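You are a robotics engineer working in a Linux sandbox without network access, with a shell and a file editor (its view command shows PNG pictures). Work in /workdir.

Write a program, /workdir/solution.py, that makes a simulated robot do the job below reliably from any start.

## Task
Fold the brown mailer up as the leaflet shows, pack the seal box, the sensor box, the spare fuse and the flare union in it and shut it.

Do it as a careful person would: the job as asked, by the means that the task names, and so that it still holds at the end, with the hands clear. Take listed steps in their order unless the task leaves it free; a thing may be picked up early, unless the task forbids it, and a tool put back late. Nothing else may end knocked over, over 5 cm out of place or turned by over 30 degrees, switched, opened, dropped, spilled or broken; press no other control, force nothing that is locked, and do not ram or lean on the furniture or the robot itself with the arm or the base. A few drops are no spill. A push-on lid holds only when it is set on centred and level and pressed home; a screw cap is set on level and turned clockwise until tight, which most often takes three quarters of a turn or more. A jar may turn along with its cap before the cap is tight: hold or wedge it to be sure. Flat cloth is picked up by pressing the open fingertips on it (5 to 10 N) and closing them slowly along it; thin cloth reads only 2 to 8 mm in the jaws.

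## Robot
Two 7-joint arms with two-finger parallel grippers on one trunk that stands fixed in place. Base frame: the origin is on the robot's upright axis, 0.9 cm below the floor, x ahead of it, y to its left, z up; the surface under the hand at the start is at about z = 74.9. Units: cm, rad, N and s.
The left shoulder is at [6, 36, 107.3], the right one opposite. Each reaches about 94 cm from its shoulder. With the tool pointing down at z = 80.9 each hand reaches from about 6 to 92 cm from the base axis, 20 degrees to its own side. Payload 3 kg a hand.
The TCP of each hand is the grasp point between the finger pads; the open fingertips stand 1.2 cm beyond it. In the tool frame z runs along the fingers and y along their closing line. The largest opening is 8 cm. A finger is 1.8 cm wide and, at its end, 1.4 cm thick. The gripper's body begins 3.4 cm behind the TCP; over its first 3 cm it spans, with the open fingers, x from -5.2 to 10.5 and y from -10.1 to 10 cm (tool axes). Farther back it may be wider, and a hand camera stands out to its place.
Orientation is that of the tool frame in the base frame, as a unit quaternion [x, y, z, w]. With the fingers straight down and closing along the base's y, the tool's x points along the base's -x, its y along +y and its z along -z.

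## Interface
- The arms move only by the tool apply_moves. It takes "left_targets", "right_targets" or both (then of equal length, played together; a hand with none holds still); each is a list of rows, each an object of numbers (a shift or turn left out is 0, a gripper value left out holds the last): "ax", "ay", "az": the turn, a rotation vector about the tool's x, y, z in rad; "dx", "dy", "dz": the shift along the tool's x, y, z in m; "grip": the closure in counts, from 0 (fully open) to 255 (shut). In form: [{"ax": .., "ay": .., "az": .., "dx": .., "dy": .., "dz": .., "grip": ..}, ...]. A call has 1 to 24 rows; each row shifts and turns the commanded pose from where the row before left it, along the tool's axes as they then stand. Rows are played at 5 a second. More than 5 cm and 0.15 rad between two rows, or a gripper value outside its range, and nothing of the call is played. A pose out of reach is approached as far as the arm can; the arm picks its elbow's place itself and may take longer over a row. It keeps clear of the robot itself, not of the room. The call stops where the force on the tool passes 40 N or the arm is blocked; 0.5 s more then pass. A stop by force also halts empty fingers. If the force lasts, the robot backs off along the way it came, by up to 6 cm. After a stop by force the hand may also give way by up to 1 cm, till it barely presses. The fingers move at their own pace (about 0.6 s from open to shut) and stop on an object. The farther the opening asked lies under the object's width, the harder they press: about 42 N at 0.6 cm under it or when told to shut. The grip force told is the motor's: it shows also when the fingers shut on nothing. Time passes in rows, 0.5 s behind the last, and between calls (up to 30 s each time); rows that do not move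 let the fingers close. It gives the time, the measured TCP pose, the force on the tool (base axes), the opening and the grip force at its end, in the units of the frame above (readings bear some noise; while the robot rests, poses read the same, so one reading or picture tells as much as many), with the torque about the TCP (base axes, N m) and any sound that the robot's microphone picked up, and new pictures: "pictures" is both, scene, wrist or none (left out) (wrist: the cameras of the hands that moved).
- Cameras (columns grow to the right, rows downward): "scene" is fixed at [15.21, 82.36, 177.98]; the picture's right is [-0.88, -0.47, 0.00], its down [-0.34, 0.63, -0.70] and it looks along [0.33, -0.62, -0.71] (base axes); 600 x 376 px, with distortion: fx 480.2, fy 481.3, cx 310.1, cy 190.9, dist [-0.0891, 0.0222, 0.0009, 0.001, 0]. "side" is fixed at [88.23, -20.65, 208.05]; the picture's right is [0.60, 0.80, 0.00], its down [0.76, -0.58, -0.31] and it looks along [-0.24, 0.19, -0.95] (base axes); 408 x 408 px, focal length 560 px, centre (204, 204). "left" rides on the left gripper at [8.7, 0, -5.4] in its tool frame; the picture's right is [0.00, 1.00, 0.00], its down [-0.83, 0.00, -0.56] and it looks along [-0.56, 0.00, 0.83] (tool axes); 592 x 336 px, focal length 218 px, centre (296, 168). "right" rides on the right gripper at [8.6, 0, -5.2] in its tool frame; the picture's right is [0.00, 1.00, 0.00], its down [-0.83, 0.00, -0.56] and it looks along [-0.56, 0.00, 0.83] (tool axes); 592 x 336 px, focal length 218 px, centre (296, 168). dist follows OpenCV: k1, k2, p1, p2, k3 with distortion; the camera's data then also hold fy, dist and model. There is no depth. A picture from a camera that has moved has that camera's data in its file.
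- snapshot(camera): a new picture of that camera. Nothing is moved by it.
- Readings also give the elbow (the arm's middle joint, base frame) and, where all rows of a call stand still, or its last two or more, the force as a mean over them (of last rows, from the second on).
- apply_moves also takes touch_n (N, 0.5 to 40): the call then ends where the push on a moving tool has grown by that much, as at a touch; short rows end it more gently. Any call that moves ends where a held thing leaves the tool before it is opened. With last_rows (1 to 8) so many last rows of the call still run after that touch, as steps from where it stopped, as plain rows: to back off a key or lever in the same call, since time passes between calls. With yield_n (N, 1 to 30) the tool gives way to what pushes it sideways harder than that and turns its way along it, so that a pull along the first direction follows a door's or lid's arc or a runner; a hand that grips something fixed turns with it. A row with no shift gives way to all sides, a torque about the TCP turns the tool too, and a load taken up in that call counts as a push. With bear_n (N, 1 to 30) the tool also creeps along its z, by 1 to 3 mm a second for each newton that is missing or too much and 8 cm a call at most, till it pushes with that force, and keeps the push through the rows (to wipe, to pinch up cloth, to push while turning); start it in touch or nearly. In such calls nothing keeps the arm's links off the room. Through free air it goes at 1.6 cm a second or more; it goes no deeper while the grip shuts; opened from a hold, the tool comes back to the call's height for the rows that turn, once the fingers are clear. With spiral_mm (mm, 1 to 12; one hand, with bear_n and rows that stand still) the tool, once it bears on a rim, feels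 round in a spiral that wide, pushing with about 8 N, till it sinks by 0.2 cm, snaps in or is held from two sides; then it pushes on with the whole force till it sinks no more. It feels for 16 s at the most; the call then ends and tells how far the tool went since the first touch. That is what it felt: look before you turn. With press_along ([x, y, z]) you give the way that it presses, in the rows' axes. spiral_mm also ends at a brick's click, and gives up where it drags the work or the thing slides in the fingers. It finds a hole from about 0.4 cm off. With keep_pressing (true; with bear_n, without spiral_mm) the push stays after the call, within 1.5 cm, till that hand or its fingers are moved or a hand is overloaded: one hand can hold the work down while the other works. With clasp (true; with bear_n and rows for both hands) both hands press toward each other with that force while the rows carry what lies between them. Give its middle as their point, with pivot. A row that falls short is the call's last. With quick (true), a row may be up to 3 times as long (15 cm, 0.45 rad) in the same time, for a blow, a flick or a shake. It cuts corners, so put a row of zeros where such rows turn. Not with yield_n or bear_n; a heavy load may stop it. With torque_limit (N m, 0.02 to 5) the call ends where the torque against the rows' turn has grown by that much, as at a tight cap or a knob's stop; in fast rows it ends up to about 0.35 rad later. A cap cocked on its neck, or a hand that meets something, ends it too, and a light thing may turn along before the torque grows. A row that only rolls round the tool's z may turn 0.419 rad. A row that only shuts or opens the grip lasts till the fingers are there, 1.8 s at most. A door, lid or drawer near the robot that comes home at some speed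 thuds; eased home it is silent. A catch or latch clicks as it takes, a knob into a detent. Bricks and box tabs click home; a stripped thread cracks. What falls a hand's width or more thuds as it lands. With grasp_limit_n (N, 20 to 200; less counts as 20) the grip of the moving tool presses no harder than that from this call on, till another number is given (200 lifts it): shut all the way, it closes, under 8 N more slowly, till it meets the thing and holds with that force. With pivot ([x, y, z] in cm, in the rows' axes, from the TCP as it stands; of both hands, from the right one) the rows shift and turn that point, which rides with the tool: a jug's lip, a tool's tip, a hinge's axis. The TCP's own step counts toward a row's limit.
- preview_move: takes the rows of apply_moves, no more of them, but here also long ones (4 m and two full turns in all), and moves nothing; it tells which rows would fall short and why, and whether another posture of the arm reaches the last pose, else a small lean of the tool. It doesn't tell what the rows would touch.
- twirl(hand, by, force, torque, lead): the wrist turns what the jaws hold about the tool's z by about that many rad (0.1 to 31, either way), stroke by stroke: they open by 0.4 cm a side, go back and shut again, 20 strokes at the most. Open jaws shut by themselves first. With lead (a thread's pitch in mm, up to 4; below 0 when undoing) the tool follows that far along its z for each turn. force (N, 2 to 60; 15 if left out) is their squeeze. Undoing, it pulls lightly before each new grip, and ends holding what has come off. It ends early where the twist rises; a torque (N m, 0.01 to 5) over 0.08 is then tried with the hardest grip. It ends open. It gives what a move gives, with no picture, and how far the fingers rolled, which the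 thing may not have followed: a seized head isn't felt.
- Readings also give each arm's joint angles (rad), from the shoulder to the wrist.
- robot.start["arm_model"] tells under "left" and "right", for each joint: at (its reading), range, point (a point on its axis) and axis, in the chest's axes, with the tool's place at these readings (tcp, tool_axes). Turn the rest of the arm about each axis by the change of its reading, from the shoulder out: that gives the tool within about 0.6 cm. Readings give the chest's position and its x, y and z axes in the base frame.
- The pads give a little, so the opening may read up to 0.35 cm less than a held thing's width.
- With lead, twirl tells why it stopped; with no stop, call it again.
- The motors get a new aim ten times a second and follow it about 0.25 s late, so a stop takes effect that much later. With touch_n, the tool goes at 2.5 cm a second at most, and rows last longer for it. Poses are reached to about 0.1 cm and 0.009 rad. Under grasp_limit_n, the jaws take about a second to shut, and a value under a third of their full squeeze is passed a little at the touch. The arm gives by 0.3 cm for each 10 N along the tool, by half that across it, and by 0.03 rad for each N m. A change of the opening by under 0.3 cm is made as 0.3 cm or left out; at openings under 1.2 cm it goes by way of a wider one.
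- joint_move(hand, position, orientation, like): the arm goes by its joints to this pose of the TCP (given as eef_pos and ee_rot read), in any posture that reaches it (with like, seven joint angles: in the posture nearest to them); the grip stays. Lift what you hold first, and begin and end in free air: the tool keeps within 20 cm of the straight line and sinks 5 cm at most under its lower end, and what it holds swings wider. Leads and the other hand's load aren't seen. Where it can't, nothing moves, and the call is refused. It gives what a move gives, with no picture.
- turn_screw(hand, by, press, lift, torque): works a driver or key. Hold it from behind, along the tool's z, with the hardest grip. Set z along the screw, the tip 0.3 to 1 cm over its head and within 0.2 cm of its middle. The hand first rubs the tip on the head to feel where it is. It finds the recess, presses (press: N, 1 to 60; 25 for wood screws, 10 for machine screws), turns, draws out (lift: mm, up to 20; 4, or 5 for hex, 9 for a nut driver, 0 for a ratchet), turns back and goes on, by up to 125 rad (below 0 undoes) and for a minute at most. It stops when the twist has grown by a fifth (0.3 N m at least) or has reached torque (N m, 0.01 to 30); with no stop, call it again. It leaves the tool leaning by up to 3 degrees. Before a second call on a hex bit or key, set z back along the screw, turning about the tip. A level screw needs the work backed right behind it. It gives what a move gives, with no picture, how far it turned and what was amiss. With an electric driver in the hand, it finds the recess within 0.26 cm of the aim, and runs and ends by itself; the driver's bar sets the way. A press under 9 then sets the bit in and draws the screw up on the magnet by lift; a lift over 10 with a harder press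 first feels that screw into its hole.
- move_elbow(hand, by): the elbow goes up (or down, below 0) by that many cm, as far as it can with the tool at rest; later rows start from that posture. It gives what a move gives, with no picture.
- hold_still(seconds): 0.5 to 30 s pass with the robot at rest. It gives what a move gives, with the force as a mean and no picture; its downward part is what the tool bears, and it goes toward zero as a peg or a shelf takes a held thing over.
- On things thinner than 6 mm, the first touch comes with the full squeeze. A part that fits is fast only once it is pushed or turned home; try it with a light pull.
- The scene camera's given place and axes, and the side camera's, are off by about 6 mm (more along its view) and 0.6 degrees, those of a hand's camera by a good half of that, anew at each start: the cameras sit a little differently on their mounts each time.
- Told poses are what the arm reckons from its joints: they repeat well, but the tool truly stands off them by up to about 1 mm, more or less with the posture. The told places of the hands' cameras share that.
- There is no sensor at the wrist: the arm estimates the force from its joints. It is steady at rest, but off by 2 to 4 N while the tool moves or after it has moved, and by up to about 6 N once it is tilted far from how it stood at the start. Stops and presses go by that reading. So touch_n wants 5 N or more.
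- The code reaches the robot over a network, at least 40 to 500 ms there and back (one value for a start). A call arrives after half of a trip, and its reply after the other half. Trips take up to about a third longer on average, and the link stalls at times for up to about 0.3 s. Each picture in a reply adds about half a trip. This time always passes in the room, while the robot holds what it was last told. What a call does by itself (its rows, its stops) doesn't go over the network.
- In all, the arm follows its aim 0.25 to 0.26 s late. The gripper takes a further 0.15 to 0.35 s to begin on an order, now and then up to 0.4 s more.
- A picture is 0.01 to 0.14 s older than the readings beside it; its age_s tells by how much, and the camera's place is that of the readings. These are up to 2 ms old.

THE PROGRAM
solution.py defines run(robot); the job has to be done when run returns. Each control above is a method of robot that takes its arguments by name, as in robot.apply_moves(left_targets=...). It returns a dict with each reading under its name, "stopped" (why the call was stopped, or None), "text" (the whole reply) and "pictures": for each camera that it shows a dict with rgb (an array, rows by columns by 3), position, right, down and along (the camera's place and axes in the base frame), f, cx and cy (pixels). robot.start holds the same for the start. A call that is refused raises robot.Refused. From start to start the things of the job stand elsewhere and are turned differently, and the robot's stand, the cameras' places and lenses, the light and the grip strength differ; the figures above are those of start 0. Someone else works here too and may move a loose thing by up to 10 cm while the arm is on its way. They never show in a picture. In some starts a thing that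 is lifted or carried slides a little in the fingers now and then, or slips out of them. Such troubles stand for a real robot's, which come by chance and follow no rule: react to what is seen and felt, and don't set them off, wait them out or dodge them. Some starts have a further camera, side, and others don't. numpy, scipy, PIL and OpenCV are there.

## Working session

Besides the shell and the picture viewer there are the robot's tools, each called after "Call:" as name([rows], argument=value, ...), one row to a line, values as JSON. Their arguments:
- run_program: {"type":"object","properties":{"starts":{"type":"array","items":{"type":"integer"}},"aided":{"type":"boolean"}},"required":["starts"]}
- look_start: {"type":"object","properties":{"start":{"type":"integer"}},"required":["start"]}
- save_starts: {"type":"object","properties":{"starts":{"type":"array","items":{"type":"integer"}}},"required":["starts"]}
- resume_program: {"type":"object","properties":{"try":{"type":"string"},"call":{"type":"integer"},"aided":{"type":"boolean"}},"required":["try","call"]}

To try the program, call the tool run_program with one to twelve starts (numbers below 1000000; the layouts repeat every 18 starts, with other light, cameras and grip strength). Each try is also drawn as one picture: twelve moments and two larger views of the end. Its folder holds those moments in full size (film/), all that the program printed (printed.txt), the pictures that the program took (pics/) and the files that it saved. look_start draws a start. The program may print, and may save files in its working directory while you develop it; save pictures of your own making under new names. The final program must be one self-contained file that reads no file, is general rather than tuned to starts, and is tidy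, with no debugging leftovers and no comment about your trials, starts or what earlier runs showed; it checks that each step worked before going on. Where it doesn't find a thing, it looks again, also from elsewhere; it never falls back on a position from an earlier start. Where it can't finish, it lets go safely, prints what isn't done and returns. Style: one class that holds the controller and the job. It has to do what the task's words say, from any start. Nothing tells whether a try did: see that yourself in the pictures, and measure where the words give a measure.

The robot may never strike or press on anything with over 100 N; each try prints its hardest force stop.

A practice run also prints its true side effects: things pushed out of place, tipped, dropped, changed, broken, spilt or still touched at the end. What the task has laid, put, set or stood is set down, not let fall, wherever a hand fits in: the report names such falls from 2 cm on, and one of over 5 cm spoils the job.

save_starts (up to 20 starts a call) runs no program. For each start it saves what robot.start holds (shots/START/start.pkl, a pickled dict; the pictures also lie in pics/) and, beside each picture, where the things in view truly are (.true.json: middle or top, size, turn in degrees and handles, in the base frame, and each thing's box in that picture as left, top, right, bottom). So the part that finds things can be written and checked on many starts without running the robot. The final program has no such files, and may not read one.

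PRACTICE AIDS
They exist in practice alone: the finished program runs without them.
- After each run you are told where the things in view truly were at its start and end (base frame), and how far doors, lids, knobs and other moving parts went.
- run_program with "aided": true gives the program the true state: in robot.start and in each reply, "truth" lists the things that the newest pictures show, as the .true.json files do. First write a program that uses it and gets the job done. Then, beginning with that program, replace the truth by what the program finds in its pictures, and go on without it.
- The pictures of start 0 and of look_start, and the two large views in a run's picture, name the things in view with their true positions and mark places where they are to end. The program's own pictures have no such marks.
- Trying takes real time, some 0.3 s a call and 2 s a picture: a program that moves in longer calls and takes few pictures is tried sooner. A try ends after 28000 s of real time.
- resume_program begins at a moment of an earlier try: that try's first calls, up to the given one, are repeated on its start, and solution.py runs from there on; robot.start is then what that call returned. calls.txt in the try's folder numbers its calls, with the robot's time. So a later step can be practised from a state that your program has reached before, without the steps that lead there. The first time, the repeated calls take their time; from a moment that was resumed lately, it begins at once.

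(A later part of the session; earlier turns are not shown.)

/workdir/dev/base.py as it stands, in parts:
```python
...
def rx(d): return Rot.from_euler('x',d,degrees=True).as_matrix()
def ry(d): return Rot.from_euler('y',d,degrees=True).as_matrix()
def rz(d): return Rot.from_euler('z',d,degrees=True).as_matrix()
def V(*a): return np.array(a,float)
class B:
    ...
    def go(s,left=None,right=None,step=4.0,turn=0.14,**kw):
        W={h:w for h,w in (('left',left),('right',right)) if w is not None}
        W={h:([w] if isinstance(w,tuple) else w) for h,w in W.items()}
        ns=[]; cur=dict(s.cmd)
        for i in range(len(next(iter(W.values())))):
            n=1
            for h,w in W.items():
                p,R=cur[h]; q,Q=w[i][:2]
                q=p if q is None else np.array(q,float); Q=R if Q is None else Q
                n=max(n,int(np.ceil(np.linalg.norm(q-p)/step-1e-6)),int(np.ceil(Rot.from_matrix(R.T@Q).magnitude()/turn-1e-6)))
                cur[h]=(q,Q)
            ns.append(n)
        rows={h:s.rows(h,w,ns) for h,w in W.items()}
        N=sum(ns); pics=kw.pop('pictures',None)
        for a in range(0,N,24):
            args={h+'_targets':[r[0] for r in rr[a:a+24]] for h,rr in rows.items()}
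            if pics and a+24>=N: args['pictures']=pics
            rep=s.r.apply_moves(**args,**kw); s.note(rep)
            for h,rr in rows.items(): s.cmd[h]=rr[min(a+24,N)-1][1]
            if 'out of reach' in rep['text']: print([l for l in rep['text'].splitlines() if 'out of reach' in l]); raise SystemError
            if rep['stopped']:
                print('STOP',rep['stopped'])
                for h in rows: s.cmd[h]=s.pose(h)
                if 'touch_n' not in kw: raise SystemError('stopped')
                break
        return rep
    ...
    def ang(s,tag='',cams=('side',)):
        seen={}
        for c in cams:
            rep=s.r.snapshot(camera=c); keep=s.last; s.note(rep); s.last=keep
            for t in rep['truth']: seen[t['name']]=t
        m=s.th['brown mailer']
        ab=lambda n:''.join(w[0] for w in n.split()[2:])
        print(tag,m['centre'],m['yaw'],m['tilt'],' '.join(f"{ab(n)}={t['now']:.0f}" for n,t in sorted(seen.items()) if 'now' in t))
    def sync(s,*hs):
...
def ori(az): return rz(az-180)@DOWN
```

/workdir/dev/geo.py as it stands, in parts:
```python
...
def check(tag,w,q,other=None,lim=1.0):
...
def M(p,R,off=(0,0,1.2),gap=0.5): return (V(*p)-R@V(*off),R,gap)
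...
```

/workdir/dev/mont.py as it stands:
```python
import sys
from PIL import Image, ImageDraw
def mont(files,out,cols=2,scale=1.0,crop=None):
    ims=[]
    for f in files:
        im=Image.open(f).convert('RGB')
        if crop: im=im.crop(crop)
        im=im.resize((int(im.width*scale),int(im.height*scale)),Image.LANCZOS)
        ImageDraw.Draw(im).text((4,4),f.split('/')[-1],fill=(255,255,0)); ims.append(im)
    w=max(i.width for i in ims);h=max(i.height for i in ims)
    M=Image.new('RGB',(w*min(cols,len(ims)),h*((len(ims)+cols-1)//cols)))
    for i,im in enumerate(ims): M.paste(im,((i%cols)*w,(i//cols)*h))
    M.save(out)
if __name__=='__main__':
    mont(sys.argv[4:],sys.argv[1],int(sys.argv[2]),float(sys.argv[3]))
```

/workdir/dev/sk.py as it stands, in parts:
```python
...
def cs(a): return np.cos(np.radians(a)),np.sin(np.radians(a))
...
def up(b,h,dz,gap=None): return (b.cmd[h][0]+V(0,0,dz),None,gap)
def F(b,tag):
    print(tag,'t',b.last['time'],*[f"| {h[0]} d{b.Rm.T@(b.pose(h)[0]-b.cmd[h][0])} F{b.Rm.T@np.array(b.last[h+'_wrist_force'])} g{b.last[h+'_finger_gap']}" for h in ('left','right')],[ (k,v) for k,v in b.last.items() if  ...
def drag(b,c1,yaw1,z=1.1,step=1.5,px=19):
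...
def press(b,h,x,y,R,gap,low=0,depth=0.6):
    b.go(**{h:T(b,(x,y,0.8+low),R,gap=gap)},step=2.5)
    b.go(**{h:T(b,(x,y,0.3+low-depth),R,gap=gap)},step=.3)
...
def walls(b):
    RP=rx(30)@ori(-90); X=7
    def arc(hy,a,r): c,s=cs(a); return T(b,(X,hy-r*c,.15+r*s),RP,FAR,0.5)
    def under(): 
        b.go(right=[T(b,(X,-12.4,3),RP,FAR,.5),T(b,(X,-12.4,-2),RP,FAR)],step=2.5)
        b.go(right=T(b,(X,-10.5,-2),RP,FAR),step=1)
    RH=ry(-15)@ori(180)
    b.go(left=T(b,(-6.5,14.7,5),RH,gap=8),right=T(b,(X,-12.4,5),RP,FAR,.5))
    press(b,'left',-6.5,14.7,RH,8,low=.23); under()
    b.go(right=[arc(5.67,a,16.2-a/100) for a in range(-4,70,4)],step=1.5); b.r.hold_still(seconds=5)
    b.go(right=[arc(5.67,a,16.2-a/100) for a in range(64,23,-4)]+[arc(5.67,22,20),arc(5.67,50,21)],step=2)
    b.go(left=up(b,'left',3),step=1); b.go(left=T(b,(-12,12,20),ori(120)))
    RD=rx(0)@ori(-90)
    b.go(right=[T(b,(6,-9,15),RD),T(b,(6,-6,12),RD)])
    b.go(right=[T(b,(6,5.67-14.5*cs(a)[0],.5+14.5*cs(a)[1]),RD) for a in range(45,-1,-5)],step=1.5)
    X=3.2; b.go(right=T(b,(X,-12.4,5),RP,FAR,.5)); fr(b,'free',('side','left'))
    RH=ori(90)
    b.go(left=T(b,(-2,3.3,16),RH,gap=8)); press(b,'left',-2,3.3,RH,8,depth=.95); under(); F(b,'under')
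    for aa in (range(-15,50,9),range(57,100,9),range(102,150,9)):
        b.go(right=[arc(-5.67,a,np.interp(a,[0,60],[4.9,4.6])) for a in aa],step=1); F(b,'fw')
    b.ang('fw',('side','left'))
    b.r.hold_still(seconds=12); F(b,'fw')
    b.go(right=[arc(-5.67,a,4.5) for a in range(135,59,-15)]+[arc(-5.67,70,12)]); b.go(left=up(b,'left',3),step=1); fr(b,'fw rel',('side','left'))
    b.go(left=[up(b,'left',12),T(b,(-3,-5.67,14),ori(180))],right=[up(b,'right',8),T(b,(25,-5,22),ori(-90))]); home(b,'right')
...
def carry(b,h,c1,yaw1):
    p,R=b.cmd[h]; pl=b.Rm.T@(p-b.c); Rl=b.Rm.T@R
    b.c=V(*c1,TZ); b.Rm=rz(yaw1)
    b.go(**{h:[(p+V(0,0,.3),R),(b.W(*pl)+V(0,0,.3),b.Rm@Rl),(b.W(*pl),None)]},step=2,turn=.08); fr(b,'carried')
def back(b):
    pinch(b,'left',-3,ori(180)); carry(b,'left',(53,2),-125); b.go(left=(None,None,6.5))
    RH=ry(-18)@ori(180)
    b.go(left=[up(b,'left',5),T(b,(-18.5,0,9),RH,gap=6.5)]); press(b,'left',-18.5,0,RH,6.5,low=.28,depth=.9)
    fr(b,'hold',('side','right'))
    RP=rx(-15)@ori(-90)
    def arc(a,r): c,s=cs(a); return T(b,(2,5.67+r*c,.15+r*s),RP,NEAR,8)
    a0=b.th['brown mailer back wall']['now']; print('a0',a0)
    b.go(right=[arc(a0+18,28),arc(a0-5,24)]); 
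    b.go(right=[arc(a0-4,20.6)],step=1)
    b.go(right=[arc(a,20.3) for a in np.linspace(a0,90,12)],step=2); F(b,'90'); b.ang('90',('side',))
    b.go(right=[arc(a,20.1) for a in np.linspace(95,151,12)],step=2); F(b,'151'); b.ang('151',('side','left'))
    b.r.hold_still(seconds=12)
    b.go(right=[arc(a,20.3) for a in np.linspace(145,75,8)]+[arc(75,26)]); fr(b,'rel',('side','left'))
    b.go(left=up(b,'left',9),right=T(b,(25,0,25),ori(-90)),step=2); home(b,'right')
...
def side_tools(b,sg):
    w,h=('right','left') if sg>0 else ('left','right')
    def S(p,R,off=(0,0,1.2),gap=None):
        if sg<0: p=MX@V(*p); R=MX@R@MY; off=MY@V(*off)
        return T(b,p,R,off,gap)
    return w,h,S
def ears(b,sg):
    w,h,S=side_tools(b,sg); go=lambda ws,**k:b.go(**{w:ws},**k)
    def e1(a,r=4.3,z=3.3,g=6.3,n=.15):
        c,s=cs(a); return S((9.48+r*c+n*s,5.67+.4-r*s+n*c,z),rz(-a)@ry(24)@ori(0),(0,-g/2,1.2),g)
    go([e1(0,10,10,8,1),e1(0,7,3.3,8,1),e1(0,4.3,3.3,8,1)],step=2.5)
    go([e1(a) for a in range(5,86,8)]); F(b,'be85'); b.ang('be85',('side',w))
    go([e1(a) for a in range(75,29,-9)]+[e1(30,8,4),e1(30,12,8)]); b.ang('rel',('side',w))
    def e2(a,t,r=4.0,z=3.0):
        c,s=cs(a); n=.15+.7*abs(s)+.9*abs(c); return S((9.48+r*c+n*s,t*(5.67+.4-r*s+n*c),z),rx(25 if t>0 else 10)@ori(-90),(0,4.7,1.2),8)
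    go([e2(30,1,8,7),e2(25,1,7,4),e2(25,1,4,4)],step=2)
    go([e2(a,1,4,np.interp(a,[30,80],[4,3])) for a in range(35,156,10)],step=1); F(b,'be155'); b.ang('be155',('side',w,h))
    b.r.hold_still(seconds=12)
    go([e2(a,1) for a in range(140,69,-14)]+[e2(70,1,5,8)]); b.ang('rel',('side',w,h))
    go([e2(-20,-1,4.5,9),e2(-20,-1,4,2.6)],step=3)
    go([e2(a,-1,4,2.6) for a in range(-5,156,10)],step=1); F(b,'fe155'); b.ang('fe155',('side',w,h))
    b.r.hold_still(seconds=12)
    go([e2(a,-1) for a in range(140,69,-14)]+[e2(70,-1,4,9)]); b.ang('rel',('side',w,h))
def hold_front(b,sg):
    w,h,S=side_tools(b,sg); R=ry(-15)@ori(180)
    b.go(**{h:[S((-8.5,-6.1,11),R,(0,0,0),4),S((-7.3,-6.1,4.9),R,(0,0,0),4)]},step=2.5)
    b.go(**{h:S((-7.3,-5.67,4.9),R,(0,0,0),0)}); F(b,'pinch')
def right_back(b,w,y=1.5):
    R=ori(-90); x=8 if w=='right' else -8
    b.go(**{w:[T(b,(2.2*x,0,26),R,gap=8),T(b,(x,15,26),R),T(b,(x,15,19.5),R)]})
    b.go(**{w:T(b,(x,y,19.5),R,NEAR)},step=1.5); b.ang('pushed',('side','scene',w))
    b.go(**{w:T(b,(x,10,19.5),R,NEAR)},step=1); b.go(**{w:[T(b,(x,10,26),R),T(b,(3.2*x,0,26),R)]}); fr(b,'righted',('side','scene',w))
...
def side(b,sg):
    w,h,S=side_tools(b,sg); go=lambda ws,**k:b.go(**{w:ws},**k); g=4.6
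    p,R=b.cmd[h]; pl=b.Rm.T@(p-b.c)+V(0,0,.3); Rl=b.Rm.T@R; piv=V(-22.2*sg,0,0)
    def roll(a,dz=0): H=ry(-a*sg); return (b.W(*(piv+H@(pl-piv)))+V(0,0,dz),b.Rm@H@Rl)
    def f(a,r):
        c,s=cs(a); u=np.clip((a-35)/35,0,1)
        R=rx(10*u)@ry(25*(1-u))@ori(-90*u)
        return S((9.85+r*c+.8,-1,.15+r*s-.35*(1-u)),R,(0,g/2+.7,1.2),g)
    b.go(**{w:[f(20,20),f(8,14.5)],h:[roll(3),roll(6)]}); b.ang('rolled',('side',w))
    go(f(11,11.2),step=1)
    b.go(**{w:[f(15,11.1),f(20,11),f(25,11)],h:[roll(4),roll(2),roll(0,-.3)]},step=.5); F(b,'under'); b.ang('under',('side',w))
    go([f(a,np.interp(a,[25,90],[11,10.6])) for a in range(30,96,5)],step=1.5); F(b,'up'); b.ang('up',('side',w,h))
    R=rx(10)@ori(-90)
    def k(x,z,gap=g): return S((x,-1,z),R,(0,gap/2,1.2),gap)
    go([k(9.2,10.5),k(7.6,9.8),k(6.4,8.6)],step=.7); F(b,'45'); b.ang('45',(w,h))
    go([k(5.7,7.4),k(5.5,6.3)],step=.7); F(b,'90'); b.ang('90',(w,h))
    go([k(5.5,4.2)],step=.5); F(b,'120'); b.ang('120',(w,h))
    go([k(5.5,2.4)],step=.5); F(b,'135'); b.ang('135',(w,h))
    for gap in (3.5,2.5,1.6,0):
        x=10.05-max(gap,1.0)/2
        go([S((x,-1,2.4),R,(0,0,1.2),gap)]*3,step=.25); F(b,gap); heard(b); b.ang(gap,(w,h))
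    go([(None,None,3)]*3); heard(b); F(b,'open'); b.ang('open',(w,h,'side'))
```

Call:
resume_program(try="018_start3", call=95, aided=true)

```text
start 3: the program ran to its end; ended at 246 s after 41 calls; force stops 0; side effects: kit mailer front is still touched; kit mailer right side is still touched; kit mailer right inner is still touched; picture: runs/019_start3/film.png
truly, at the start (base frame, cm): brown mailer middle [54.8, 4.7, 74.9], turned -79.0 degrees; seal box middle [71.0, 32.1, 75.7], turned 94.0 degrees; brown mailer inside top [55.2, 4.8, 75.1], turned -79.0 degrees; sensor box middle [61.3, 31.8, 75.7], turned 139.0 degrees; spare fuse middle [48.9, -26.6, 76.0], turned 58.0 degrees; flare union middle [68.4, -32.4, 75.7], turned 119.0 degrees; brown mailer left wall top middle [51.8, 20.5, 74.9], turned to 0.0 degrees (shut 90.0, open 0.0); brown mailer right inner wall middle [58.3, -14.2, 74.9], turned to 0.0 degrees (shut 90.0, open 0.0); brown mailer left inner wall middle [51.2, 23.7, 74.9], turned to 0.0 degrees (shut 90.0, open 0.0); brown mailer left outer wall middle [52.4, 17.3, 74.9], turned to -0.0 degrees (shut 90.0, open 0.0); brown mailer right wall top middle [57.7, -11.1, 74.9], turned to 0.0 degrees (shut 90.0, open 0.0); brown mailer left front ear middle [44.2, 15.0, 74.9], turned to -0.0 degrees (shut 90.0, open 0.0); brown mailer right outer wall middle [57.1, -7.8, 74.9], turned to -0.0 degrees (shut 90.0, open 0.0); brown mailer right front ear middle [48.7, -8.6, 74.9], turned to -0.0 degrees (shut 90.0, open 0.0); brown mailer left back ear middle [60.9, 18.1, 74.9], turned to 0.0 degrees (shut 90.0, open 0.0); brown mailer right back ear middle [65.3, -5.5, 74.9], turned to 0.0 degrees (shut 90.0,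 open 0.0)
truly, at the end (base frame, cm): brown mailer middle [57.0, 2.1, 74.9], turned -90.0 degrees; seal box middle [71.0, 32.1, 75.7], turned 94.0 degrees; brown mailer inside top [57.4, 2.1, 75.1], turned -90.0 degrees; sensor box middle [61.3, 31.8, 75.7], turned 139.0 degrees; spare fuse middle [48.8, -27.0, 76.0], turned 60.0 degrees; flare union middle [68.4, -32.4, 75.7], turned 119.0 degrees; brown mailer right inner wall middle [57.1, -6.7, 78.3], turned to 105.6 degrees (shut 90.0, open 0.0); brown mailer right outer wall middle [57.1, -7.8, 77.9], turned to 89.4 degrees (shut 90.0, open 0.0); brown mailer right front ear middle [53.9, -7.4, 77.8], turned to 90.6 degrees (shut 90.0, open 0.0); brown mailer right wall top middle [57.1, -7.5, 81.0], turned to 65.2 degrees (shut 90.0, open 0.0); brown mailer right back ear middle [60.7, -7.4, 78.1], turned to 89.5 degrees (shut 90.0, open 0.0); brown mailer left front ear middle [51.3, 14.0, 77.7], turned to -0.6 degrees (shut 90.0, open 0.0); brown mailer front wall middle [51.4, 2.0, 77.9], turned to 89.8 degrees (shut 90.0, open 0.0); brown mailer left outer wall middle [57.0, 14.9, 75.0], turned to 0.8 degrees (shut 90.0, open 0.0); brown mailer left wall top middle [57.0, 18.2, 75.0], turned to 1.3 degrees (shut 90.0, open 0.0); brown mailer right lid wing middle [63.8, -8.8, 86.3], turned to 0.0 degrees (shut 90.0, open 0.0)
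truly, parts that move: brown mailer left wall top turns from 90 (shut) to 0 (open) degrees: 0 at the start, -0.2 to 1.8 on the way, 1.3 at the end; brown mailer right inner wall turns from 90 (shut) to 0 (open) degrees: 0 at the start, 0 to 105.6 on the way, 105.6 at the end; brown mailer left inner wall turns from 90 (shut) to 0 (open) degrees: 0 at the start, 0 to 1.5 on the way, 1.5 at the end; brown mailer left outer wall turns from 90 (shut) to 0 (open) degrees: -0 at the start, -0 to 2.4 on the way, 0.8 at the end; brown mailer right wall top turns from 90 (shut) to 0 (open) degrees: 0 at the start, 0 to 69.1 on the way, 65.2 at the end; brown mailer left front ear turns from 90 (shut) to 0 (open) degrees: -0 at the start, -0.6 to -0 on the way, -0.6 at the end; brown mailer right outer wall turns from 90 (shut) to 0 (open) degrees: -0 at the start, -0 to 90.8 on the way, 89.4 at the end; brown mailer right front ear turns from 90 (shut) to 0 (open) degrees: -0 at the start, -1.5 to 171.1 on the way, 90.6 at the end
begin [57.0, 2.1, 74.9] -90.0 0 fw=90 lfe=-1 low=0 lwt=-0 rbe=85 rfe=103 riw=0 rlw=0 row=0 rwt=-0
pushed [56.7, 1.8, 75.1] -92.0 2 bw=90 fw=90 lbe=-1 lfe=-1 llw=0 low=0 lwt=-0 l=12 rlw=0 tf=7
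righted [57.0, 2.0, 75.0] -90.0 0 bw=81 fw=90 lbe=-1 lfe=-1 liw=0 llw=0 low=0 lwt=-0 l=8 rfe=103
rolled [57.0, 2.1, 76.9] -90.0 8 bw=79 fw=85 lbe=-1 lfe=-1 liw=2 low=2 lwt=2 riw=0 row=0 rwt=-0
under t 222.8 | l d[ 0.   -0.05  0.25] F[-2.2 -0.8  6.4] g0.29 | r d[ 0.04 -0.03 -0.01] F[1.9 1.1 0. ] g4.6 []
under [57.0, 2.1, 74.9] -90.0 0 fw=90 lbe=-1 lfe=-1 low=1 lwt=1 rbe=85 riw=8 rlw=0 row=22 rwt=9
up t 228.3 | l d[-0.02 -0.01  0.24] F[-2.5 -0.6  5.3] g0.29 | r d[-0.02 -0.1  -0.  ] F[ 0.5 -0.8 -1.4] g4.59 []
up [57.1, 2.1, 74.9] -90.0 0 fw=90 lfe=-1 low=1 lwt=1 rbe=90 rfe=103 riw=6 rlw=0 row=90 rwt=6
45 t 231.7 | l d[-0.03 -0.01  0.24] F[-2.9 -0.7  4.6] g0.29 | r d[ 0.   -0.07  0.04] F[ 1.3 -1.2 -0.4] g4.56 []
45 [57.1, 2.1, 74.9] -90.0 0 fw=90 lfe=-1 low=1 lwt=1 rbe=94 rfe=103 riw=12 rlw=0 row=91 rwt=53
90 t 233.9 | l d[-0.03 -0.02  0.24] F[-3.1 -1.7  7.1] g0.29 | r d[ 0.01 -0.06  0.1 ] F[ 0.7 -0.3  2.7] g4.59 []
90 [57.1, 2.1, 74.9] -90.0 0 fw=90 lfe=-1 low=1 lwt=1 rbe=97 rfe=103 riw=24 rlw=0 row=91 rwt=69
120 t 236.3 | l d[-0.03 -0.02  0.24] F[-2.5 -0.6  5.6] g0.29 | r d[ 0.04 -0.01  0.12] F[-0.9 -1.   2.6] g4.6 []
120 [57.1, 2.1, 74.9] -90.0 0 bw=80 fw=90 lfe=-1 low=1 rbe=97 rfe=103 riw=53 rlw=0 row=91 rwt=69
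135 t 238.5 | l d[-0.03 -0.01  0.24] F[-3.2 -1.4  6.9] g0.29 | r d[-0.   -0.07  0.02] F[-1.4 -0.2 -0.1] g4.6 []
135 [57.1, 2.1, 74.9] -90.0 0 bw=80 fw=90 lfe=-1 low=1 lwt=1 rbe=93 rfe=100 riw=73 row=90 rwt=67
3.5 t 240.7 | l d[ 0.   -0.02  0.24] F[-2.2 -0.5  6.4] g0.29 | r d[ 0.04 -0.07  0.06] F[-2.5 -1.5 -0.7] g3.54 []
[]
3.5 [57.1, 2.1, 74.9] -90.0 0 bw=80 fw=90 lfe=-1 low=1 lwt=1 rbe=89 rfe=94 riw=81 row=88 rwt=67
2.5 t 242.9 | l d[ 0.03 -0.03  0.24] F[-1.2 -0.6  6.8] g0.29 | r d[ 0.03 -0.1   0.07] F[-1.  -0.1 -1.9] g2.46 []
[]
2.5 [57.0, 2.0, 74.9] -90.0 0 fw=90 lfe=-1 low=1 lwt=1 rbe=90 rfe=93 riw=94 rlw=0 row=89 rwt=66
STOP stopped in row 4 (right hand): the held thing left the tool; the commanded pose is now the measured one
```

```bash
cd /workdir && ls runs/019_start3/pics/*.png | tail -12 | tr '\n' ' '; tail -3 runs/019_start3/calls.txt; ls runs/019_start3/film; python3 dev/mont.py v/m.png 2 1 $(ls runs/019_start3/pics/*.png | tail -12 | sed -n '1,4p;11,12p')
```

```text
runs/019_start3/pics/146_right.png runs/019_start3/pics/147_left.png runs/019_start3/pics/149_right.png runs/019_start3/pics/150_left.png runs/019_start3/pics/152_right.png runs/019_start3/pics/153_left.png runs/019_start3/pics/155_right.png runs/019_start3/pics/156_left.png runs/019_start3/pics/159_right.png runs/019_start3/pics/160_left.png runs/019_start3/pics/162_right.png runs/019_start3/pics/163_left.png 134 243.1 s snapshot
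135 243.4 s snapshot
136 245.4 s apply_moves
00_131s.png
01_141s.png
02_150s.png
03_158s.png
04_175s.png
05_185s.png
06_199s.png
07_208s.png
08_214s.png
09_228s.png
10_241s.png
11_246s.png
```

View /workdir/v/m.png

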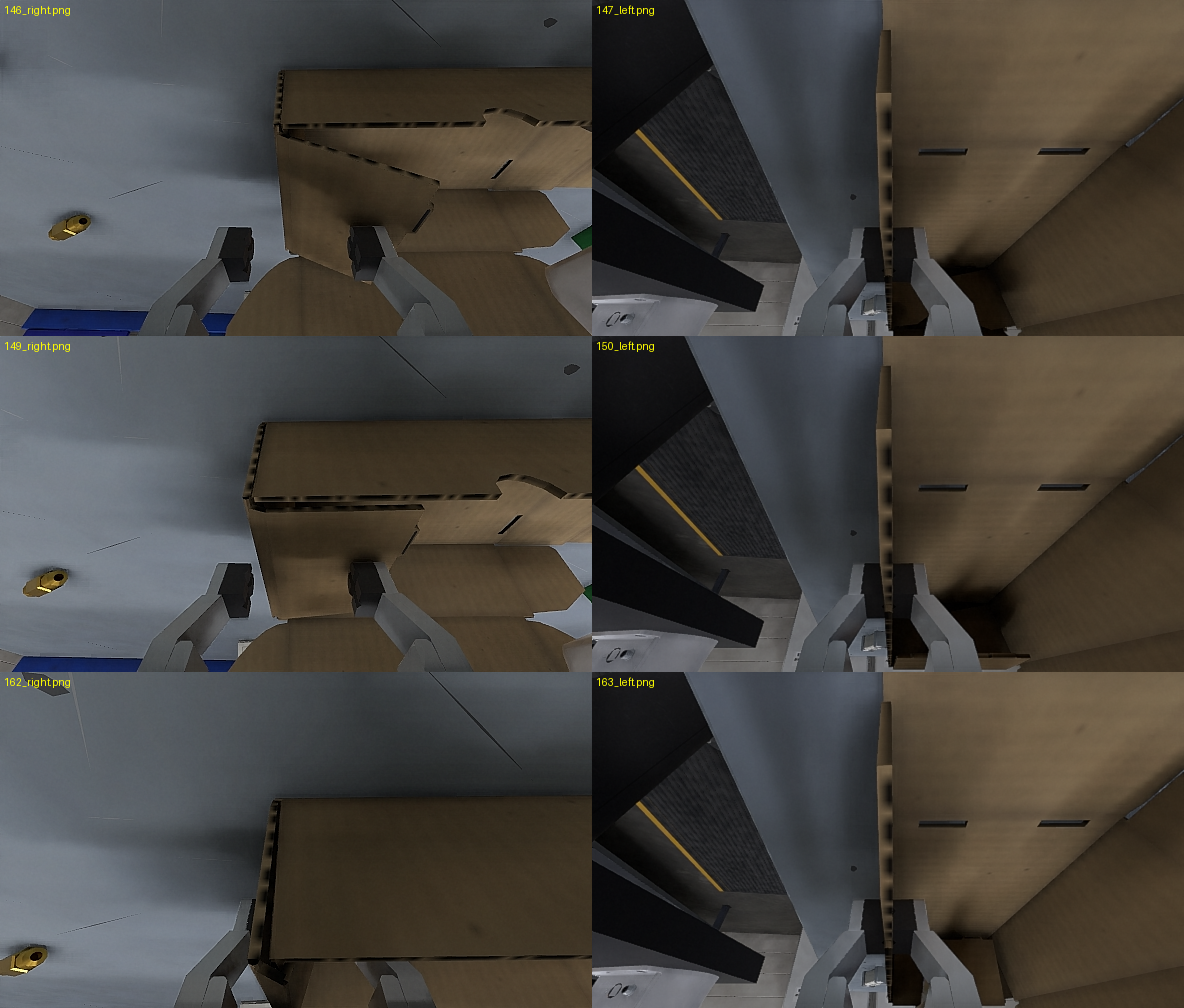

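```bash
cd /workdir && python3 - <<'E'
s=open('dev/base.py').read()
s=s.replace("if 'touch_n' not in kw: raise","if 'touch_n' not in kw and 'left the tool' not in rep['stopped']: raise")
s=s.replace("            if 'out of reach' in rep","            x=[l for l in rep['text'].splitlines() if not l.startswith(('left','right','chest','time','stopped')) and 'picture' not in l]\n            if x: print('   >>',rep['time'],x)\n            if 'out of reach' in rep")
open('dev/base.py','w').write(s)
E
cat > dev/e7.py <<'E'
def job(b):
    b.cmd['left']=(b.cmd['left'][0]-V(0,0,.24),b.cmd['left'][1])
    w,h,S=side_tools(b,1); go=lambda ws,**k:b.go(**{w:ws},**k); R=rx(10)@ori(-90)
    go([S((9.52,-1,2.4),R,(0,0,1.2),0)]*4,step=.25); F(b,0); b.ang(0,(w,h))
    for z in (2.0,1.6):
        go([S((9.52,-1,z),R,(0,0,1.2),0)],step=.1); F(b,z); b.ang(z,(w,h))
    go([(None,None,3)]*3); F(b,'open'); b.ang('open',(w,h,'side'))
    go([(None,None,5)]*3); F(b,'open'); b.ang('open',(w,h,'side'))
E
cat dev/base.py dev/sk.py dev/e7.py > solution.py
```

```text
(no output)
```

Call:
resume_program(try="019_start3", call=136, aided=true)

```text
start 3: the program ran to its end; ended at 259 s after 18 calls; force stops 0; side effects: kit mailer front is still touched; kit mailer right inner is still touched; picture: runs/020_start3/film.png
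truly, at the start (base frame, cm): brown mailer middle [54.8, 4.7, 74.9], turned -79.0 degrees; seal box middle [71.0, 32.1, 75.7], turned 94.0 degrees; brown mailer inside top [55.2, 4.8, 75.1], turned -79.0 degrees; sensor box middle [61.3, 31.8, 75.7], turned 139.0 degrees; spare fuse middle [48.9, -26.6, 76.0], turned 58.0 degrees; flare union middle [68.4, -32.4, 75.7], turned 119.0 degrees; brown mailer left wall top middle [51.8, 20.5, 74.9], turned to 0.0 degrees (shut 90.0, open 0.0); brown mailer right inner wall middle [58.3, -14.2, 74.9], turned to 0.0 degrees (shut 90.0, open 0.0); brown mailer left inner wall middle [51.2, 23.7, 74.9], turned to 0.0 degrees (shut 90.0, open 0.0); brown mailer left outer wall middle [52.4, 17.3, 74.9], turned to -0.0 degrees (shut 90.0, open 0.0); brown mailer right wall top middle [57.7, -11.1, 74.9], turned to 0.0 degrees (shut 90.0, open 0.0); brown mailer left front ear middle [44.2, 15.0, 74.9], turned to -0.0 degrees (shut 90.0, open 0.0); brown mailer right outer wall middle [57.1, -7.8, 74.9], turned to -0.0 degrees (shut 90.0, open 0.0); brown mailer right front ear middle [48.7, -8.6, 74.9], turned to -0.0 degrees (shut 90.0, open 0.0); brown mailer left back ear middle [60.9, 18.1, 74.9], turned to 0.0 degrees (shut 90.0, open 0.0); brown mailer right back ear middle [65.3, -5.5, 74.9], turned to 0.0 degrees (shut 90.0, open 0.0)
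truly, at the end (base frame, cm): brown mailer middle [57.0, 2.1, 74.9], turned -90.0 degrees; seal box middle [71.0, 32.1, 75.7], turned 94.0 degrees; brown mailer inside top [57.4, 2.1, 75.1], turned -90.0 degrees; sensor box middle [61.3, 31.8, 75.7], turned 139.0 degrees; spare fuse middle [48.8, -27.0, 76.0], turned 60.0 degrees; flare union middle [68.4, -32.4, 75.7], turned 119.0 degrees; brown mailer right outer wall middle [57.0, -7.9, 77.9], turned to 88.1 degrees (shut 90.0, open 0.0); brown mailer right inner wall middle [57.0, -6.0, 78.7], turned to 97.4 degrees (shut 90.0, open 0.0); brown mailer right front ear middle [53.9, -7.4, 77.8], turned to 89.7 degrees (shut 90.0, open 0.0); brown mailer right wall top middle [57.0, -7.7, 81.0], turned to 54.6 degrees (shut 90.0, open 0.0); brown mailer right back ear middle [60.6, -7.5, 78.1], turned to 89.1 degrees (shut 90.0, open 0.0); brown mailer left front ear middle [51.3, 14.0, 77.7], turned to -0.6 degrees (shut 90.0, open 0.0); brown mailer front wall middle [51.3, 2.1, 77.9], turned to 89.9 degrees (shut 90.0, open 0.0); brown mailer left outer wall middle [57.0, 14.9, 75.0], turned to 0.8 degrees (shut 90.0, open 0.0); brown mailer right lid wing middle [63.5, -8.8, 86.4], turned to 0.0 degrees (shut 90.0, open 0.0); brown mailer left wall top middle [57.0, 18.1, 75.0], turned to 1.3 degrees (shut 90.0, open 0.0)
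truly, parts that move: brown mailer left wall top turns from 90 (shut) to 0 (open) degrees: 0 at the start, -0.2 to 1.8 on the way, 1.3 at the end; brown mailer right inner wall turns from 90 (shut) to 0 (open) degrees: 0 at the start, 0 to 114.6 on the way, 97.4 at the end; brown mailer left inner wall turns from 90 (shut) to 0 (open) degrees: 0 at the start, 0 to 1.5 on the way, 1.5 at the end; brown mailer left outer wall turns from 90 (shut) to 0 (open) degrees: -0 at the start, -0 to 2.4 on the way, 0.8 at the end; brown mailer right wall top turns from 90 (shut) to 0 (open) degrees: 0 at the start, 0 to 69.1 on the way, 54.6 at the end; brown mailer left front ear turns from 90 (shut) to 0 (open) degrees: -0 at the start, -0.6 to -0 on the way, -0.6 at the end; brown mailer right outer wall turns from 90 (shut) to 0 (open) degrees: -0 at the start, -0 to 90.8 on the way, 88.1 at the end; brown mailer right front ear turns from 90 (shut) to 0 (open) degrees: -0 at the start, -0 to 103.4 on the way, 89.7 at the end
begin [57.0, 2.1, 74.9] -90.0 0 fw=90 lfe=-1 low=1 lwt=1 rbe=90 rfe=91 riw=106 rlw=0 row=89 rwt=65
0 t 247.8 | l d[-0.08  0.01  0.26] F[-4.   0.1  1.5] g0.29 | r d[ 0.02 -0.02  0.02] F[ 1.3  0.1 -1.1] g0.92 []
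0 [57.0, 2.1, 74.9] -90.0 0 fw=90 lfe=-1 low=1 lwt=1 rbe=90 rfe=90 riw=114 rlw=0 row=90 rwt=66
2.0 t 250.0 | l d[-0.08  0.01  0.26] F[-4.3  0.5  1.3] g0.29 | r d[ 0.01 -0.01  0.42] F[ 2.9 -1.5  8. ] g0.92 []
2.0 [57.0, 2.1, 74.9] -90.0 0 fw=90 lfe=-1 low=1 lwt=1 rbe=90 rfe=90 riw=114 rlw=0 row=90 rwt=65
1.6 t 252.2 | l d[-0.08  0.    0.27] F[-4.3  0.9  1.1] g0.29 | r d[-0.   -0.    0.82] F[ 4.3 -4.1 18.1] g0.92 []
1.6 [57.1, 2.2, 74.9] -90.0 0 fw=90 lfe=-1 low=1 lwt=1 rbe=90 rfe=90 riw=115 rlw=0 row=90 rwt=65
open t 255.0 | l d[0.   0.   0.24] F[-1.4 -0.8  2.1] g0.29 | r d[ 0.01 -0.02  0.82] F[-1.7 -0.1 -0.7] g3.04 []
open [57.0, 2.1, 74.9] -90.0 0 fw=90 lfe=-1 low=1 lwt=1 rbe=89 rfe=90 riw=105 rlw=0 row=89 rwt=59
open t 257.8 | l d[-0.02 -0.01  0.24] F[-1.9 -1.1  2.3] g0.29 | r d[-0.   -0.02  0.84] F[-1.2  0.5 -1. ] g5.05 []
open [57.0, 2.1, 74.9] -90.0 0 fw=90 lfe=-1 low=1 lwt=1 rbe=89 rfe=90 riw=97 rlw=0 row=88 rwt=55
```

```bash
cd /workdir
python3 - <<'E'
s=open('dev/sk.py').read()
s=s.replace("""    b.ang('fw',('side','left'))
""","""    for a in (152,157,162):
        b.go(right=arc(-5.67,a,4.6),step=.15); F(b,a); b.ang('fw',('left',))
""")
s=s.replace("""for a in np.linspace(95,151,12)],step=2); F(b,'151'); b.ang('151',('side','left'))
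""","""for a in np.linspace(95,143,12)],step=2); F(b,'143'); b.ang('143',('right','left'))
    RP=rx(-25)@ori(-90)
    b.go(right=[arc(143,16),arc(141,8),arc(139,5.2)],step=1); F(b,'in'); b.ang('in',('right','left'))
    for a in (147,153,158):
        b.go(right=arc(a,5.2),step=.15); F(b,a); b.ang('bw',('right','left'))
""")
s=s.replace("b.go(right=[arc(a,20.3) for a in np.linspace(145,75,8)]+[arc(75,26)])","b.go(right=[arc(138,5.2),arc(138,20.3)],step=1.5); b.go(right=[arc(a,20.3) for a in np.linspace(130,75,8)]+[arc(75,26)],step=2)")
s=s.replace("for a in range(-5,156,10)]","for a in range(-2,139,10)]").replace("for a in range(35,156,10)]","for a in range(38,159,10)]").replace("go([e2(a,-1) for a in range(140,69,-14)]","go([e2(a,-1) for a in range(126,69,-14)]")
s=s.replace("5.67+.4-r*s","5.67+.1-r*s")
open('dev/sk.py','w').write(s)
E
cat > dev/e8.py <<'E'
def job(b):
    drag(b,(49.6,-1),-97.4)
    walls(b); back(b)
    hold_front(b,1); carry(b,'left',(57,2),-90)
    b.go(left=up(b,'left',-.3))
    ears(b,1); right_back(b,'right',3); side(b,1)
E
sed -i "s/F(b,'be85'); b.ang('be85',('side',w))/pass/; s/; F(b,'under'); b.ang('under',('side',w))//; s/; b.ang('rolled',('side',w))//; s/F(b,'45'); //; s/F(b,'120'); //; s/F(b,'135'); //; s/F(b,'up'); //; s/; heard(b)//" dev/sk.py
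sed -i "s/if 'now' in t))/if 'now' in t and (abs(t['now'])>2.5)))/" dev/base.py
cat dev/base.py dev/sk.py dev/e8.py > solution.py
```

```text
(no output)
```

Call:
run_program(starts=[3], aided=true)

```text
start 3: the program ran to its end; ended at 156 s after 80 calls; force stops 1, the hardest at 40 N; side effects: none; picture: runs/021_start3/film.png
truly, at the start (base frame, cm): brown mailer middle [54.8, 4.7, 74.9], turned -79.0 degrees; seal box middle [71.0, 32.1, 75.7], turned 94.0 degrees; brown mailer inside top [55.2, 4.8, 75.1], turned -79.0 degrees; sensor box middle [61.3, 31.8, 75.7], turned 139.0 degrees; spare fuse middle [48.9, -26.6, 76.0], turned 58.0 degrees; flare union middle [68.4, -32.4, 75.7], turned 119.0 degrees; brown mailer left wall top middle [51.8, 20.5, 74.9], turned to 0.0 degrees (shut 90.0, open 0.0); brown mailer right inner wall middle [58.3, -14.2, 74.9], turned to 0.0 degrees (shut 90.0, open 0.0); brown mailer left inner wall middle [51.2, 23.7, 74.9], turned to 0.0 degrees (shut 90.0, open 0.0); brown mailer left outer wall middle [52.4, 17.3, 74.9], turned to -0.0 degrees (shut 90.0, open 0.0); brown mailer right wall top middle [57.7, -11.1, 74.9], turned to 0.0 degrees (shut 90.0, open 0.0); brown mailer left front ear middle [44.2, 15.0, 74.9], turned to -0.0 degrees (shut 90.0, open 0.0); brown mailer right outer wall middle [57.1, -7.8, 74.9], turned to -0.0 degrees (shut 90.0, open 0.0); brown mailer right front ear middle [48.7, -8.6, 74.9], turned to -0.0 degrees (shut 90.0, open 0.0); brown mailer left back ear middle [60.9, 18.1, 74.9], turned to 0.0 degrees (shut 90.0, open 0.0); brown mailer right back ear middle [65.3, -5.5, 74.9], turned to 0.0 degrees (shut 90.0, open 0.0)
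truly, at the end (base frame, cm): brown mailer middle [48.8, -2.1, 74.9], turned -126.0 degrees; seal box middle [71.0, 32.1, 75.7], turned 94.0 degrees; brown mailer inside top [49.1, -2.3, 75.1], turned -126.0 degrees; sensor box middle [61.3, 31.8, 75.7], turned 139.0 degrees; spare fuse middle [48.8, -26.9, 76.0], turned 59.0 degrees; flare union middle [68.4, -32.4, 75.7], turned 119.0 degrees; brown mailer left front ear middle [49.7, 11.6, 77.5], turned to -34.2 degrees (shut 90.0, open 0.0); brown mailer left outer wall middle [56.4, 8.2, 75.0], turned to 0.6 degrees (shut 90.0, open 0.0); brown mailer left wall top middle [58.3, 10.9, 75.0], turned to -0.2 degrees (shut 90.0, open 0.0); brown mailer left inner wall middle [60.2, 13.5, 75.0], turned to 0.2 degrees (shut 90.0, open 0.0); brown mailer left back ear middle [61.4, 3.2, 77.6], turned to -26.4 degrees (shut 90.0, open 0.0); brown mailer left lid wing middle [60.8, 2.6, 86.3], turned to 0.7 degrees (shut 90.0, open 0.0); brown mailer front wall middle [44.0, 1.5, 77.8], turned to 82.6 degrees (shut 90.0, open 0.0); brown mailer back wall middle [53.6, -5.6, 77.9], turned to 83.9 degrees (shut 90.0, open 0.0); brown mailer lid middle [54.4, -6.1, 86.3], turned to 0.1 degrees (shut 90.0, open 0.0); brown mailer right lid wing middle [48.0, -14.9, 86.3], turned to 0.0 degrees (shut 90.0, open 0.0)
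truly, parts that move: brown mailer left wall top turns from 90 (shut) to 0 (open) degrees: 0 at the start, -0.2 to 0 on the way, -0.2 at the end; brown mailer right inner wall turns from 90 (shut) to 0 (open) degrees: 0 at the start, 0 to 0 on the way, 0 at the end; brown mailer left inner wall turns from 90 (shut) to 0 (open) degrees: 0 at the start, 0 to 0.3 on the way, 0.2 at the end; brown mailer left outer wall turns from 90 (shut) to 0 (open) degrees: -0 at the start, -0 to 0.6 on the way, 0.6 at the end; brown mailer right wall top turns from 90 (shut) to 0 (open) degrees: 0 at the start, 0 to 0 on the way, -0 at the end; brown mailer left front ear turns from 90 (shut) to 0 (open) degrees: -0 at the start, -63.7 to -0 on the way, -34.2 at the end; brown mailer right outer wall turns from 90 (shut) to 0 (open) degrees: -0 at the start, -0.1 to 0.4 on the way, 0 at the end; brown mailer right front ear turns from 90 (shut) to 0 (open) degrees: -0 at the start, -63.1 to -0 on the way, -34.8 at the end
 -5.16 -1.6 ] g0.4 []
fw t 59.3 | l d[0.2  0.19 1.  ] F[-4.   -3.19 24.1 ] g7.98 | r d[-0.07 -0.27  0.49] F[ 2.98 -6.85  9.2 ] g0.38 []
152 t 60.6 | l d[0.2  0.19 1.  ] F[-3.91 -3.07 23.9 ] g7.98 | r d[-0.05 -0.29  0.62] F[ 2.09 -6.27 10.9 ] g0.38 []
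fw [49.9, -1.1, 74.9] -98.0 0 bw=29 fw=144 lfe=-20 rfe=-20
157 t 62.2 | l d[0.2  0.19 1.  ] F[-4.02 -2.99 23.9 ] g7.98 | r d[-0.07 -0.27  0.7 ] F[ 3.79 -6.84 14.3 ] g0.38 []
fw [49.9, -1.1, 74.9] -98.0 0 bw=29 fw=148 lfe=-30 rfe=-30
162 t 63.9 | l d[0.2  0.19 1.  ] F[-4.18 -2.61 23.7 ] g7.98 | r d[-0.07 -0.3   0.93] F[ 5.13 -7.05 18.8 ] g0.38 []
fw [49.9, -1.1, 74.9] -98.0 0 bw=29 fw=151 lfe=-43 rfe=-43
fw t 63.9 | l d[0.2  0.19 1.  ] F[-4.18 -2.61 23.7 ] g7.98 | r d[-0.07 -0.3   0.93] F[ 5.13 -7.05 18.8 ] g0.38 []
fw rel [49.8, -1.1, 74.9] -98.0 0 bw=29 fw=93 lfe=-35 rfe=-35
home right [ 0.19 -0.22  0.04  2.46  0.01  0.9   0.23]
pinch t 91.4 | l d[ 0.04 -0.03 -0.08] F[-0.7  -1.51  1.8 ] g0.29 | r d[-0.03 -0.02  0.03] F[-1.67  0.37 -1.  ] g0.4 []
carried [53.0, 2.1, 75.0] -125.0 0 bw=29 fw=90 lfe=-35 rfe=-35
hold [53.1, 2.1, 74.9] -125.0 0 bw=29 fw=90 lfe=-35
a0 28.7
90 t 110.0 | l d[0.01 0.04 0.9 ] F[ 1.44 -9.73 27.7 ] g6.5 | r d[ 0.01 -0.18  0.09] F[-0.52  0.74 -1.2 ] g8.0 []
90 [53.0, 2.2, 74.9] -125.0 0 bw=84 lfe=-35 l=9
143 t 113.5 | l d[0.01 0.04 0.9 ] F[ 1.41 -9.51 27.6 ] g6.5 | r d[ 0.08 -0.18  0.11] F[-0.29  1.63  0.4 ] g8.0 []
143 [53.0, 2.2, 74.9] -125.0 0 fw=90 lfe=-35 l=11
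in t 118.3 | l d[0.   0.05 0.9 ] F[ 1.11 -9.6  27.6 ] g6.5 | r d[-0.01 -0.04  0.28] F[0.32 0.59 3.7 ] g8.0 []
in [53.0, 2.2, 74.9] -125.0 0 bw=138 fw=90 lbe=-6 lfe=-35 rbe=-6
147 t 120.7 | l d[0.   0.05 0.9 ] F[ 1.34 -8.71 26.8 ] g6.5 | r d[-0.02  0.21  0.57] F[1.65 2.87 9.6 ] g7.96 []
bw [53.0, 2.2, 74.9] -125.0 0 bw=142 fw=90 lbe=-12 lfe=-35 rbe=-12
153 t 122.9 | l d[0.   0.05 0.9 ] F[ 1.06 -8.66 26.7 ] g6.5 | r d[-0.06  0.24  0.75] F[ 5.18  2.89 15.9 ] g7.96 []
bw [53.0, 2.2, 74.9] -125.0 0 bw=146 fw=90 lbe=-22 lfe=-35 rbe=-22
158 t 125.1 | l d[0.   0.05 0.9 ] F[ 0.86 -8.55 26.5 ] g6.5 | r d[-0.02  0.24  0.87] F[ 5.79  2.71 18.9 ] g7.96 []
bw [53.0, 2.2, 74.9] -125.0 0 bw=150 fw=90 lbe=-31 lfe=-35 rbe=-31
rel [53.0, 2.2, 74.9] -125.0 0 bw=93 lbe=-26 lfe=-35
home right [ 0.2  -0.22  0.02  2.46  0.01  0.9   0.22]
   >> 155.7 ['stops so far: 1, the hardest at 40 N']
STOP stopped in row 8 (left hand): the force on the tool passed its limit at 40 N (the readings are from after the stop); the commanded pose is now the measured one
```

```bash
cd /workdir
python3 - <<'E'
s=open('dev/sk.py').read()
s=s.replace("[S((-8.5,-6.1,11),R,(0,0,0),4),S((-7.3,-6.1,4.9),R,(0,0,0),4)]","[S((-6.6,-5.8,11),R,(0,0,0),3),S((-6.6,-5.8,4.9),R,(0,0,0),3)]").replace("S((-7.3,-5.67,4.9)","S((-6.6,-5.67,4.9)")
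s=s.replace("rz(-a)@ry(24)@ori(0),(0,-g/2,1.2),g)","rx(np.interp(a,[-40,10],[28,0]))@rz(-max(a,0))@ry(np.interp(a,[-40,10],[28,24]))@ori(0),(0,-g/2,1.2),g)")
s=s.replace("""    go([e1(0,10,10,8,1),e1(0,7,3.3,8,1),e1(0,4.3,3.3,8,1)],step=2.5)
    go([e1(a) for a in range(5,86,8)])""","""    def out(w,dx,dz): return (w[0]+b.Rm@V(dx*sg,0,dz),*w[1:])
    w0=e1(-38,4.6,4.2,8); go([out(w0,7,8),out(w0,4,0),w0],step=2.5)
    go([e1(a,4.5,np.interp(a,[-38,0],[4.2,3.3]),8) for a in range(-30,1,10)]+[e1(a) for a in range(13,86,8)])""")
s=s.replace("go([e2(-20,-1,4.5,9),e2(-20,-1,4,2.6)],step=3)","go([e2(-55,-1,4.5,9),e2(-55,-1,4,2.6)],step=3)").replace("range(-2,139,10)]","range(-42,139,10)]")
open('dev/sk.py','w').write(s)
E
cat > /tmp/c1.py <<'E'
import sys; sys.path.insert(0,'/workdir/dev')
from geo import *
q=dict(fw=90,bw=88,rfe=-30)
def e1(a,r=4.3,z=3.3,g=6.3,n=.15):
    c,s=cs(a); return M((9.48+r*c+n*s,5.77-r*s+n*c,z),rx(np.interp(a,[-40,10],[28,0]))@rz(-max(a,0))@ry(np.interp(a,[-40,10],[28,24]))@ori(0),(0,-g/2,1.2),g)
for a in (-38,-30,-20,-10,0): check(a,e1(a,4.55,np.interp(a,[-38,0],[4.2,3.3]),8),{**q,'rbe':max(a,-26)})
E
python3 /tmp/c1.py; tail -4 runs/021_start3/calls.txt
```

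```text
-38 [13.53  4.64  3.34] f+/row 0.0; f+/table -0.4; f-/rbe 0.3; body/rfe 0.6; body/rlw 0.4; body/row 0.8; body/rwt 0.5; body/riw 0.3; body/table 0.6
-30 [13.89  4.07  3.47] f+/row 0.0; f+/table 0.0; f-/rbe 0.0; body/rfe 0.6; body/rlw 0.7
-20 [14.24  3.33  3.65] f+/row 0.4; f+/table 0.7; f-/rbe 0.0; body/rfe 0.4; body/rlw 0.9
-10 [14.45  2.57  3.82] f-/rbe 0.0
0 [14.53  1.83  3.99] f-/rbe 0.0
77 146.9 s snapshot
78 151.3 s apply_moves
79 153.3 s joint_move
80 155.7 s apply_moves
```

```bash
cd /workdir && cat > /tmp/c1.py <<'E'
import sys; sys.path.insert(0,'/workdir/dev')
from geo import *
q=dict(fw=90,bw=88,rfe=-10)
hold=M((-6.6,-5.67,4.9),ry(-15)@ori(180),(0,0,0),.3)
def e1(a,r=4.3,z=3.3,tl=25):
    c,s=cs(a); y=np.interp(a,[-40,0,90],[20,0,-90]); n=.15+.75*abs(cs(a+y)[0])+.9*abs(cs(a+y)[1])
    return M((9.48+r*c+n*s,5.72-r*s+n*c,z),rz(y)@ry(tl)@ori(0),(0,4.7,1.2),8)
for a in (-45,-30,-15,0,15,30,45,60,75,90,120,150): check(a,e1(a),{**q,'rbe':max(a,-26)},hold,1.3)
E
python3 /tmp/c1.py
```

```text
-45 [10.53 14.21  4.39] f+/rbe 1.3; body/rlw 0.2
-30 [11.92 13.5   4.39] f+/rbe 0.2; body/rlw 0.6
-15 [13.26 12.54  4.39] f+/rbe 0.0; body/rlw 0.8
0 [14.29 11.32  4.39] f+/rbe 0.0; body/rlw 0.9
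15 [15.57  9.89  4.39] f+/rbe 0.0; body/rlw 1.1
30 [16.44  8.17  4.39] f+/rbe 0.0; sbox/rlw 1.2
45 [16.84  6.28  4.39] f+/rbe 0.0; sbox/rlw 0.5
60 [16.73  4.36  4.39] f+/rbe 0.0; sbox/rlw 0.3
75 [16.13  2.53  4.39] f+/rbe 0.0; sbox/rlw 1.2
90 [15.08  0.91  4.39] f+/rbe 0.0
120 [13.11  0.86  4.39] f+/rbe 0.1
150 [11.11  1.93  4.39] f+/rbe 0.2; sbox/rlw 1.3; cam/fw 1.2; cam/rfe 0.6
```

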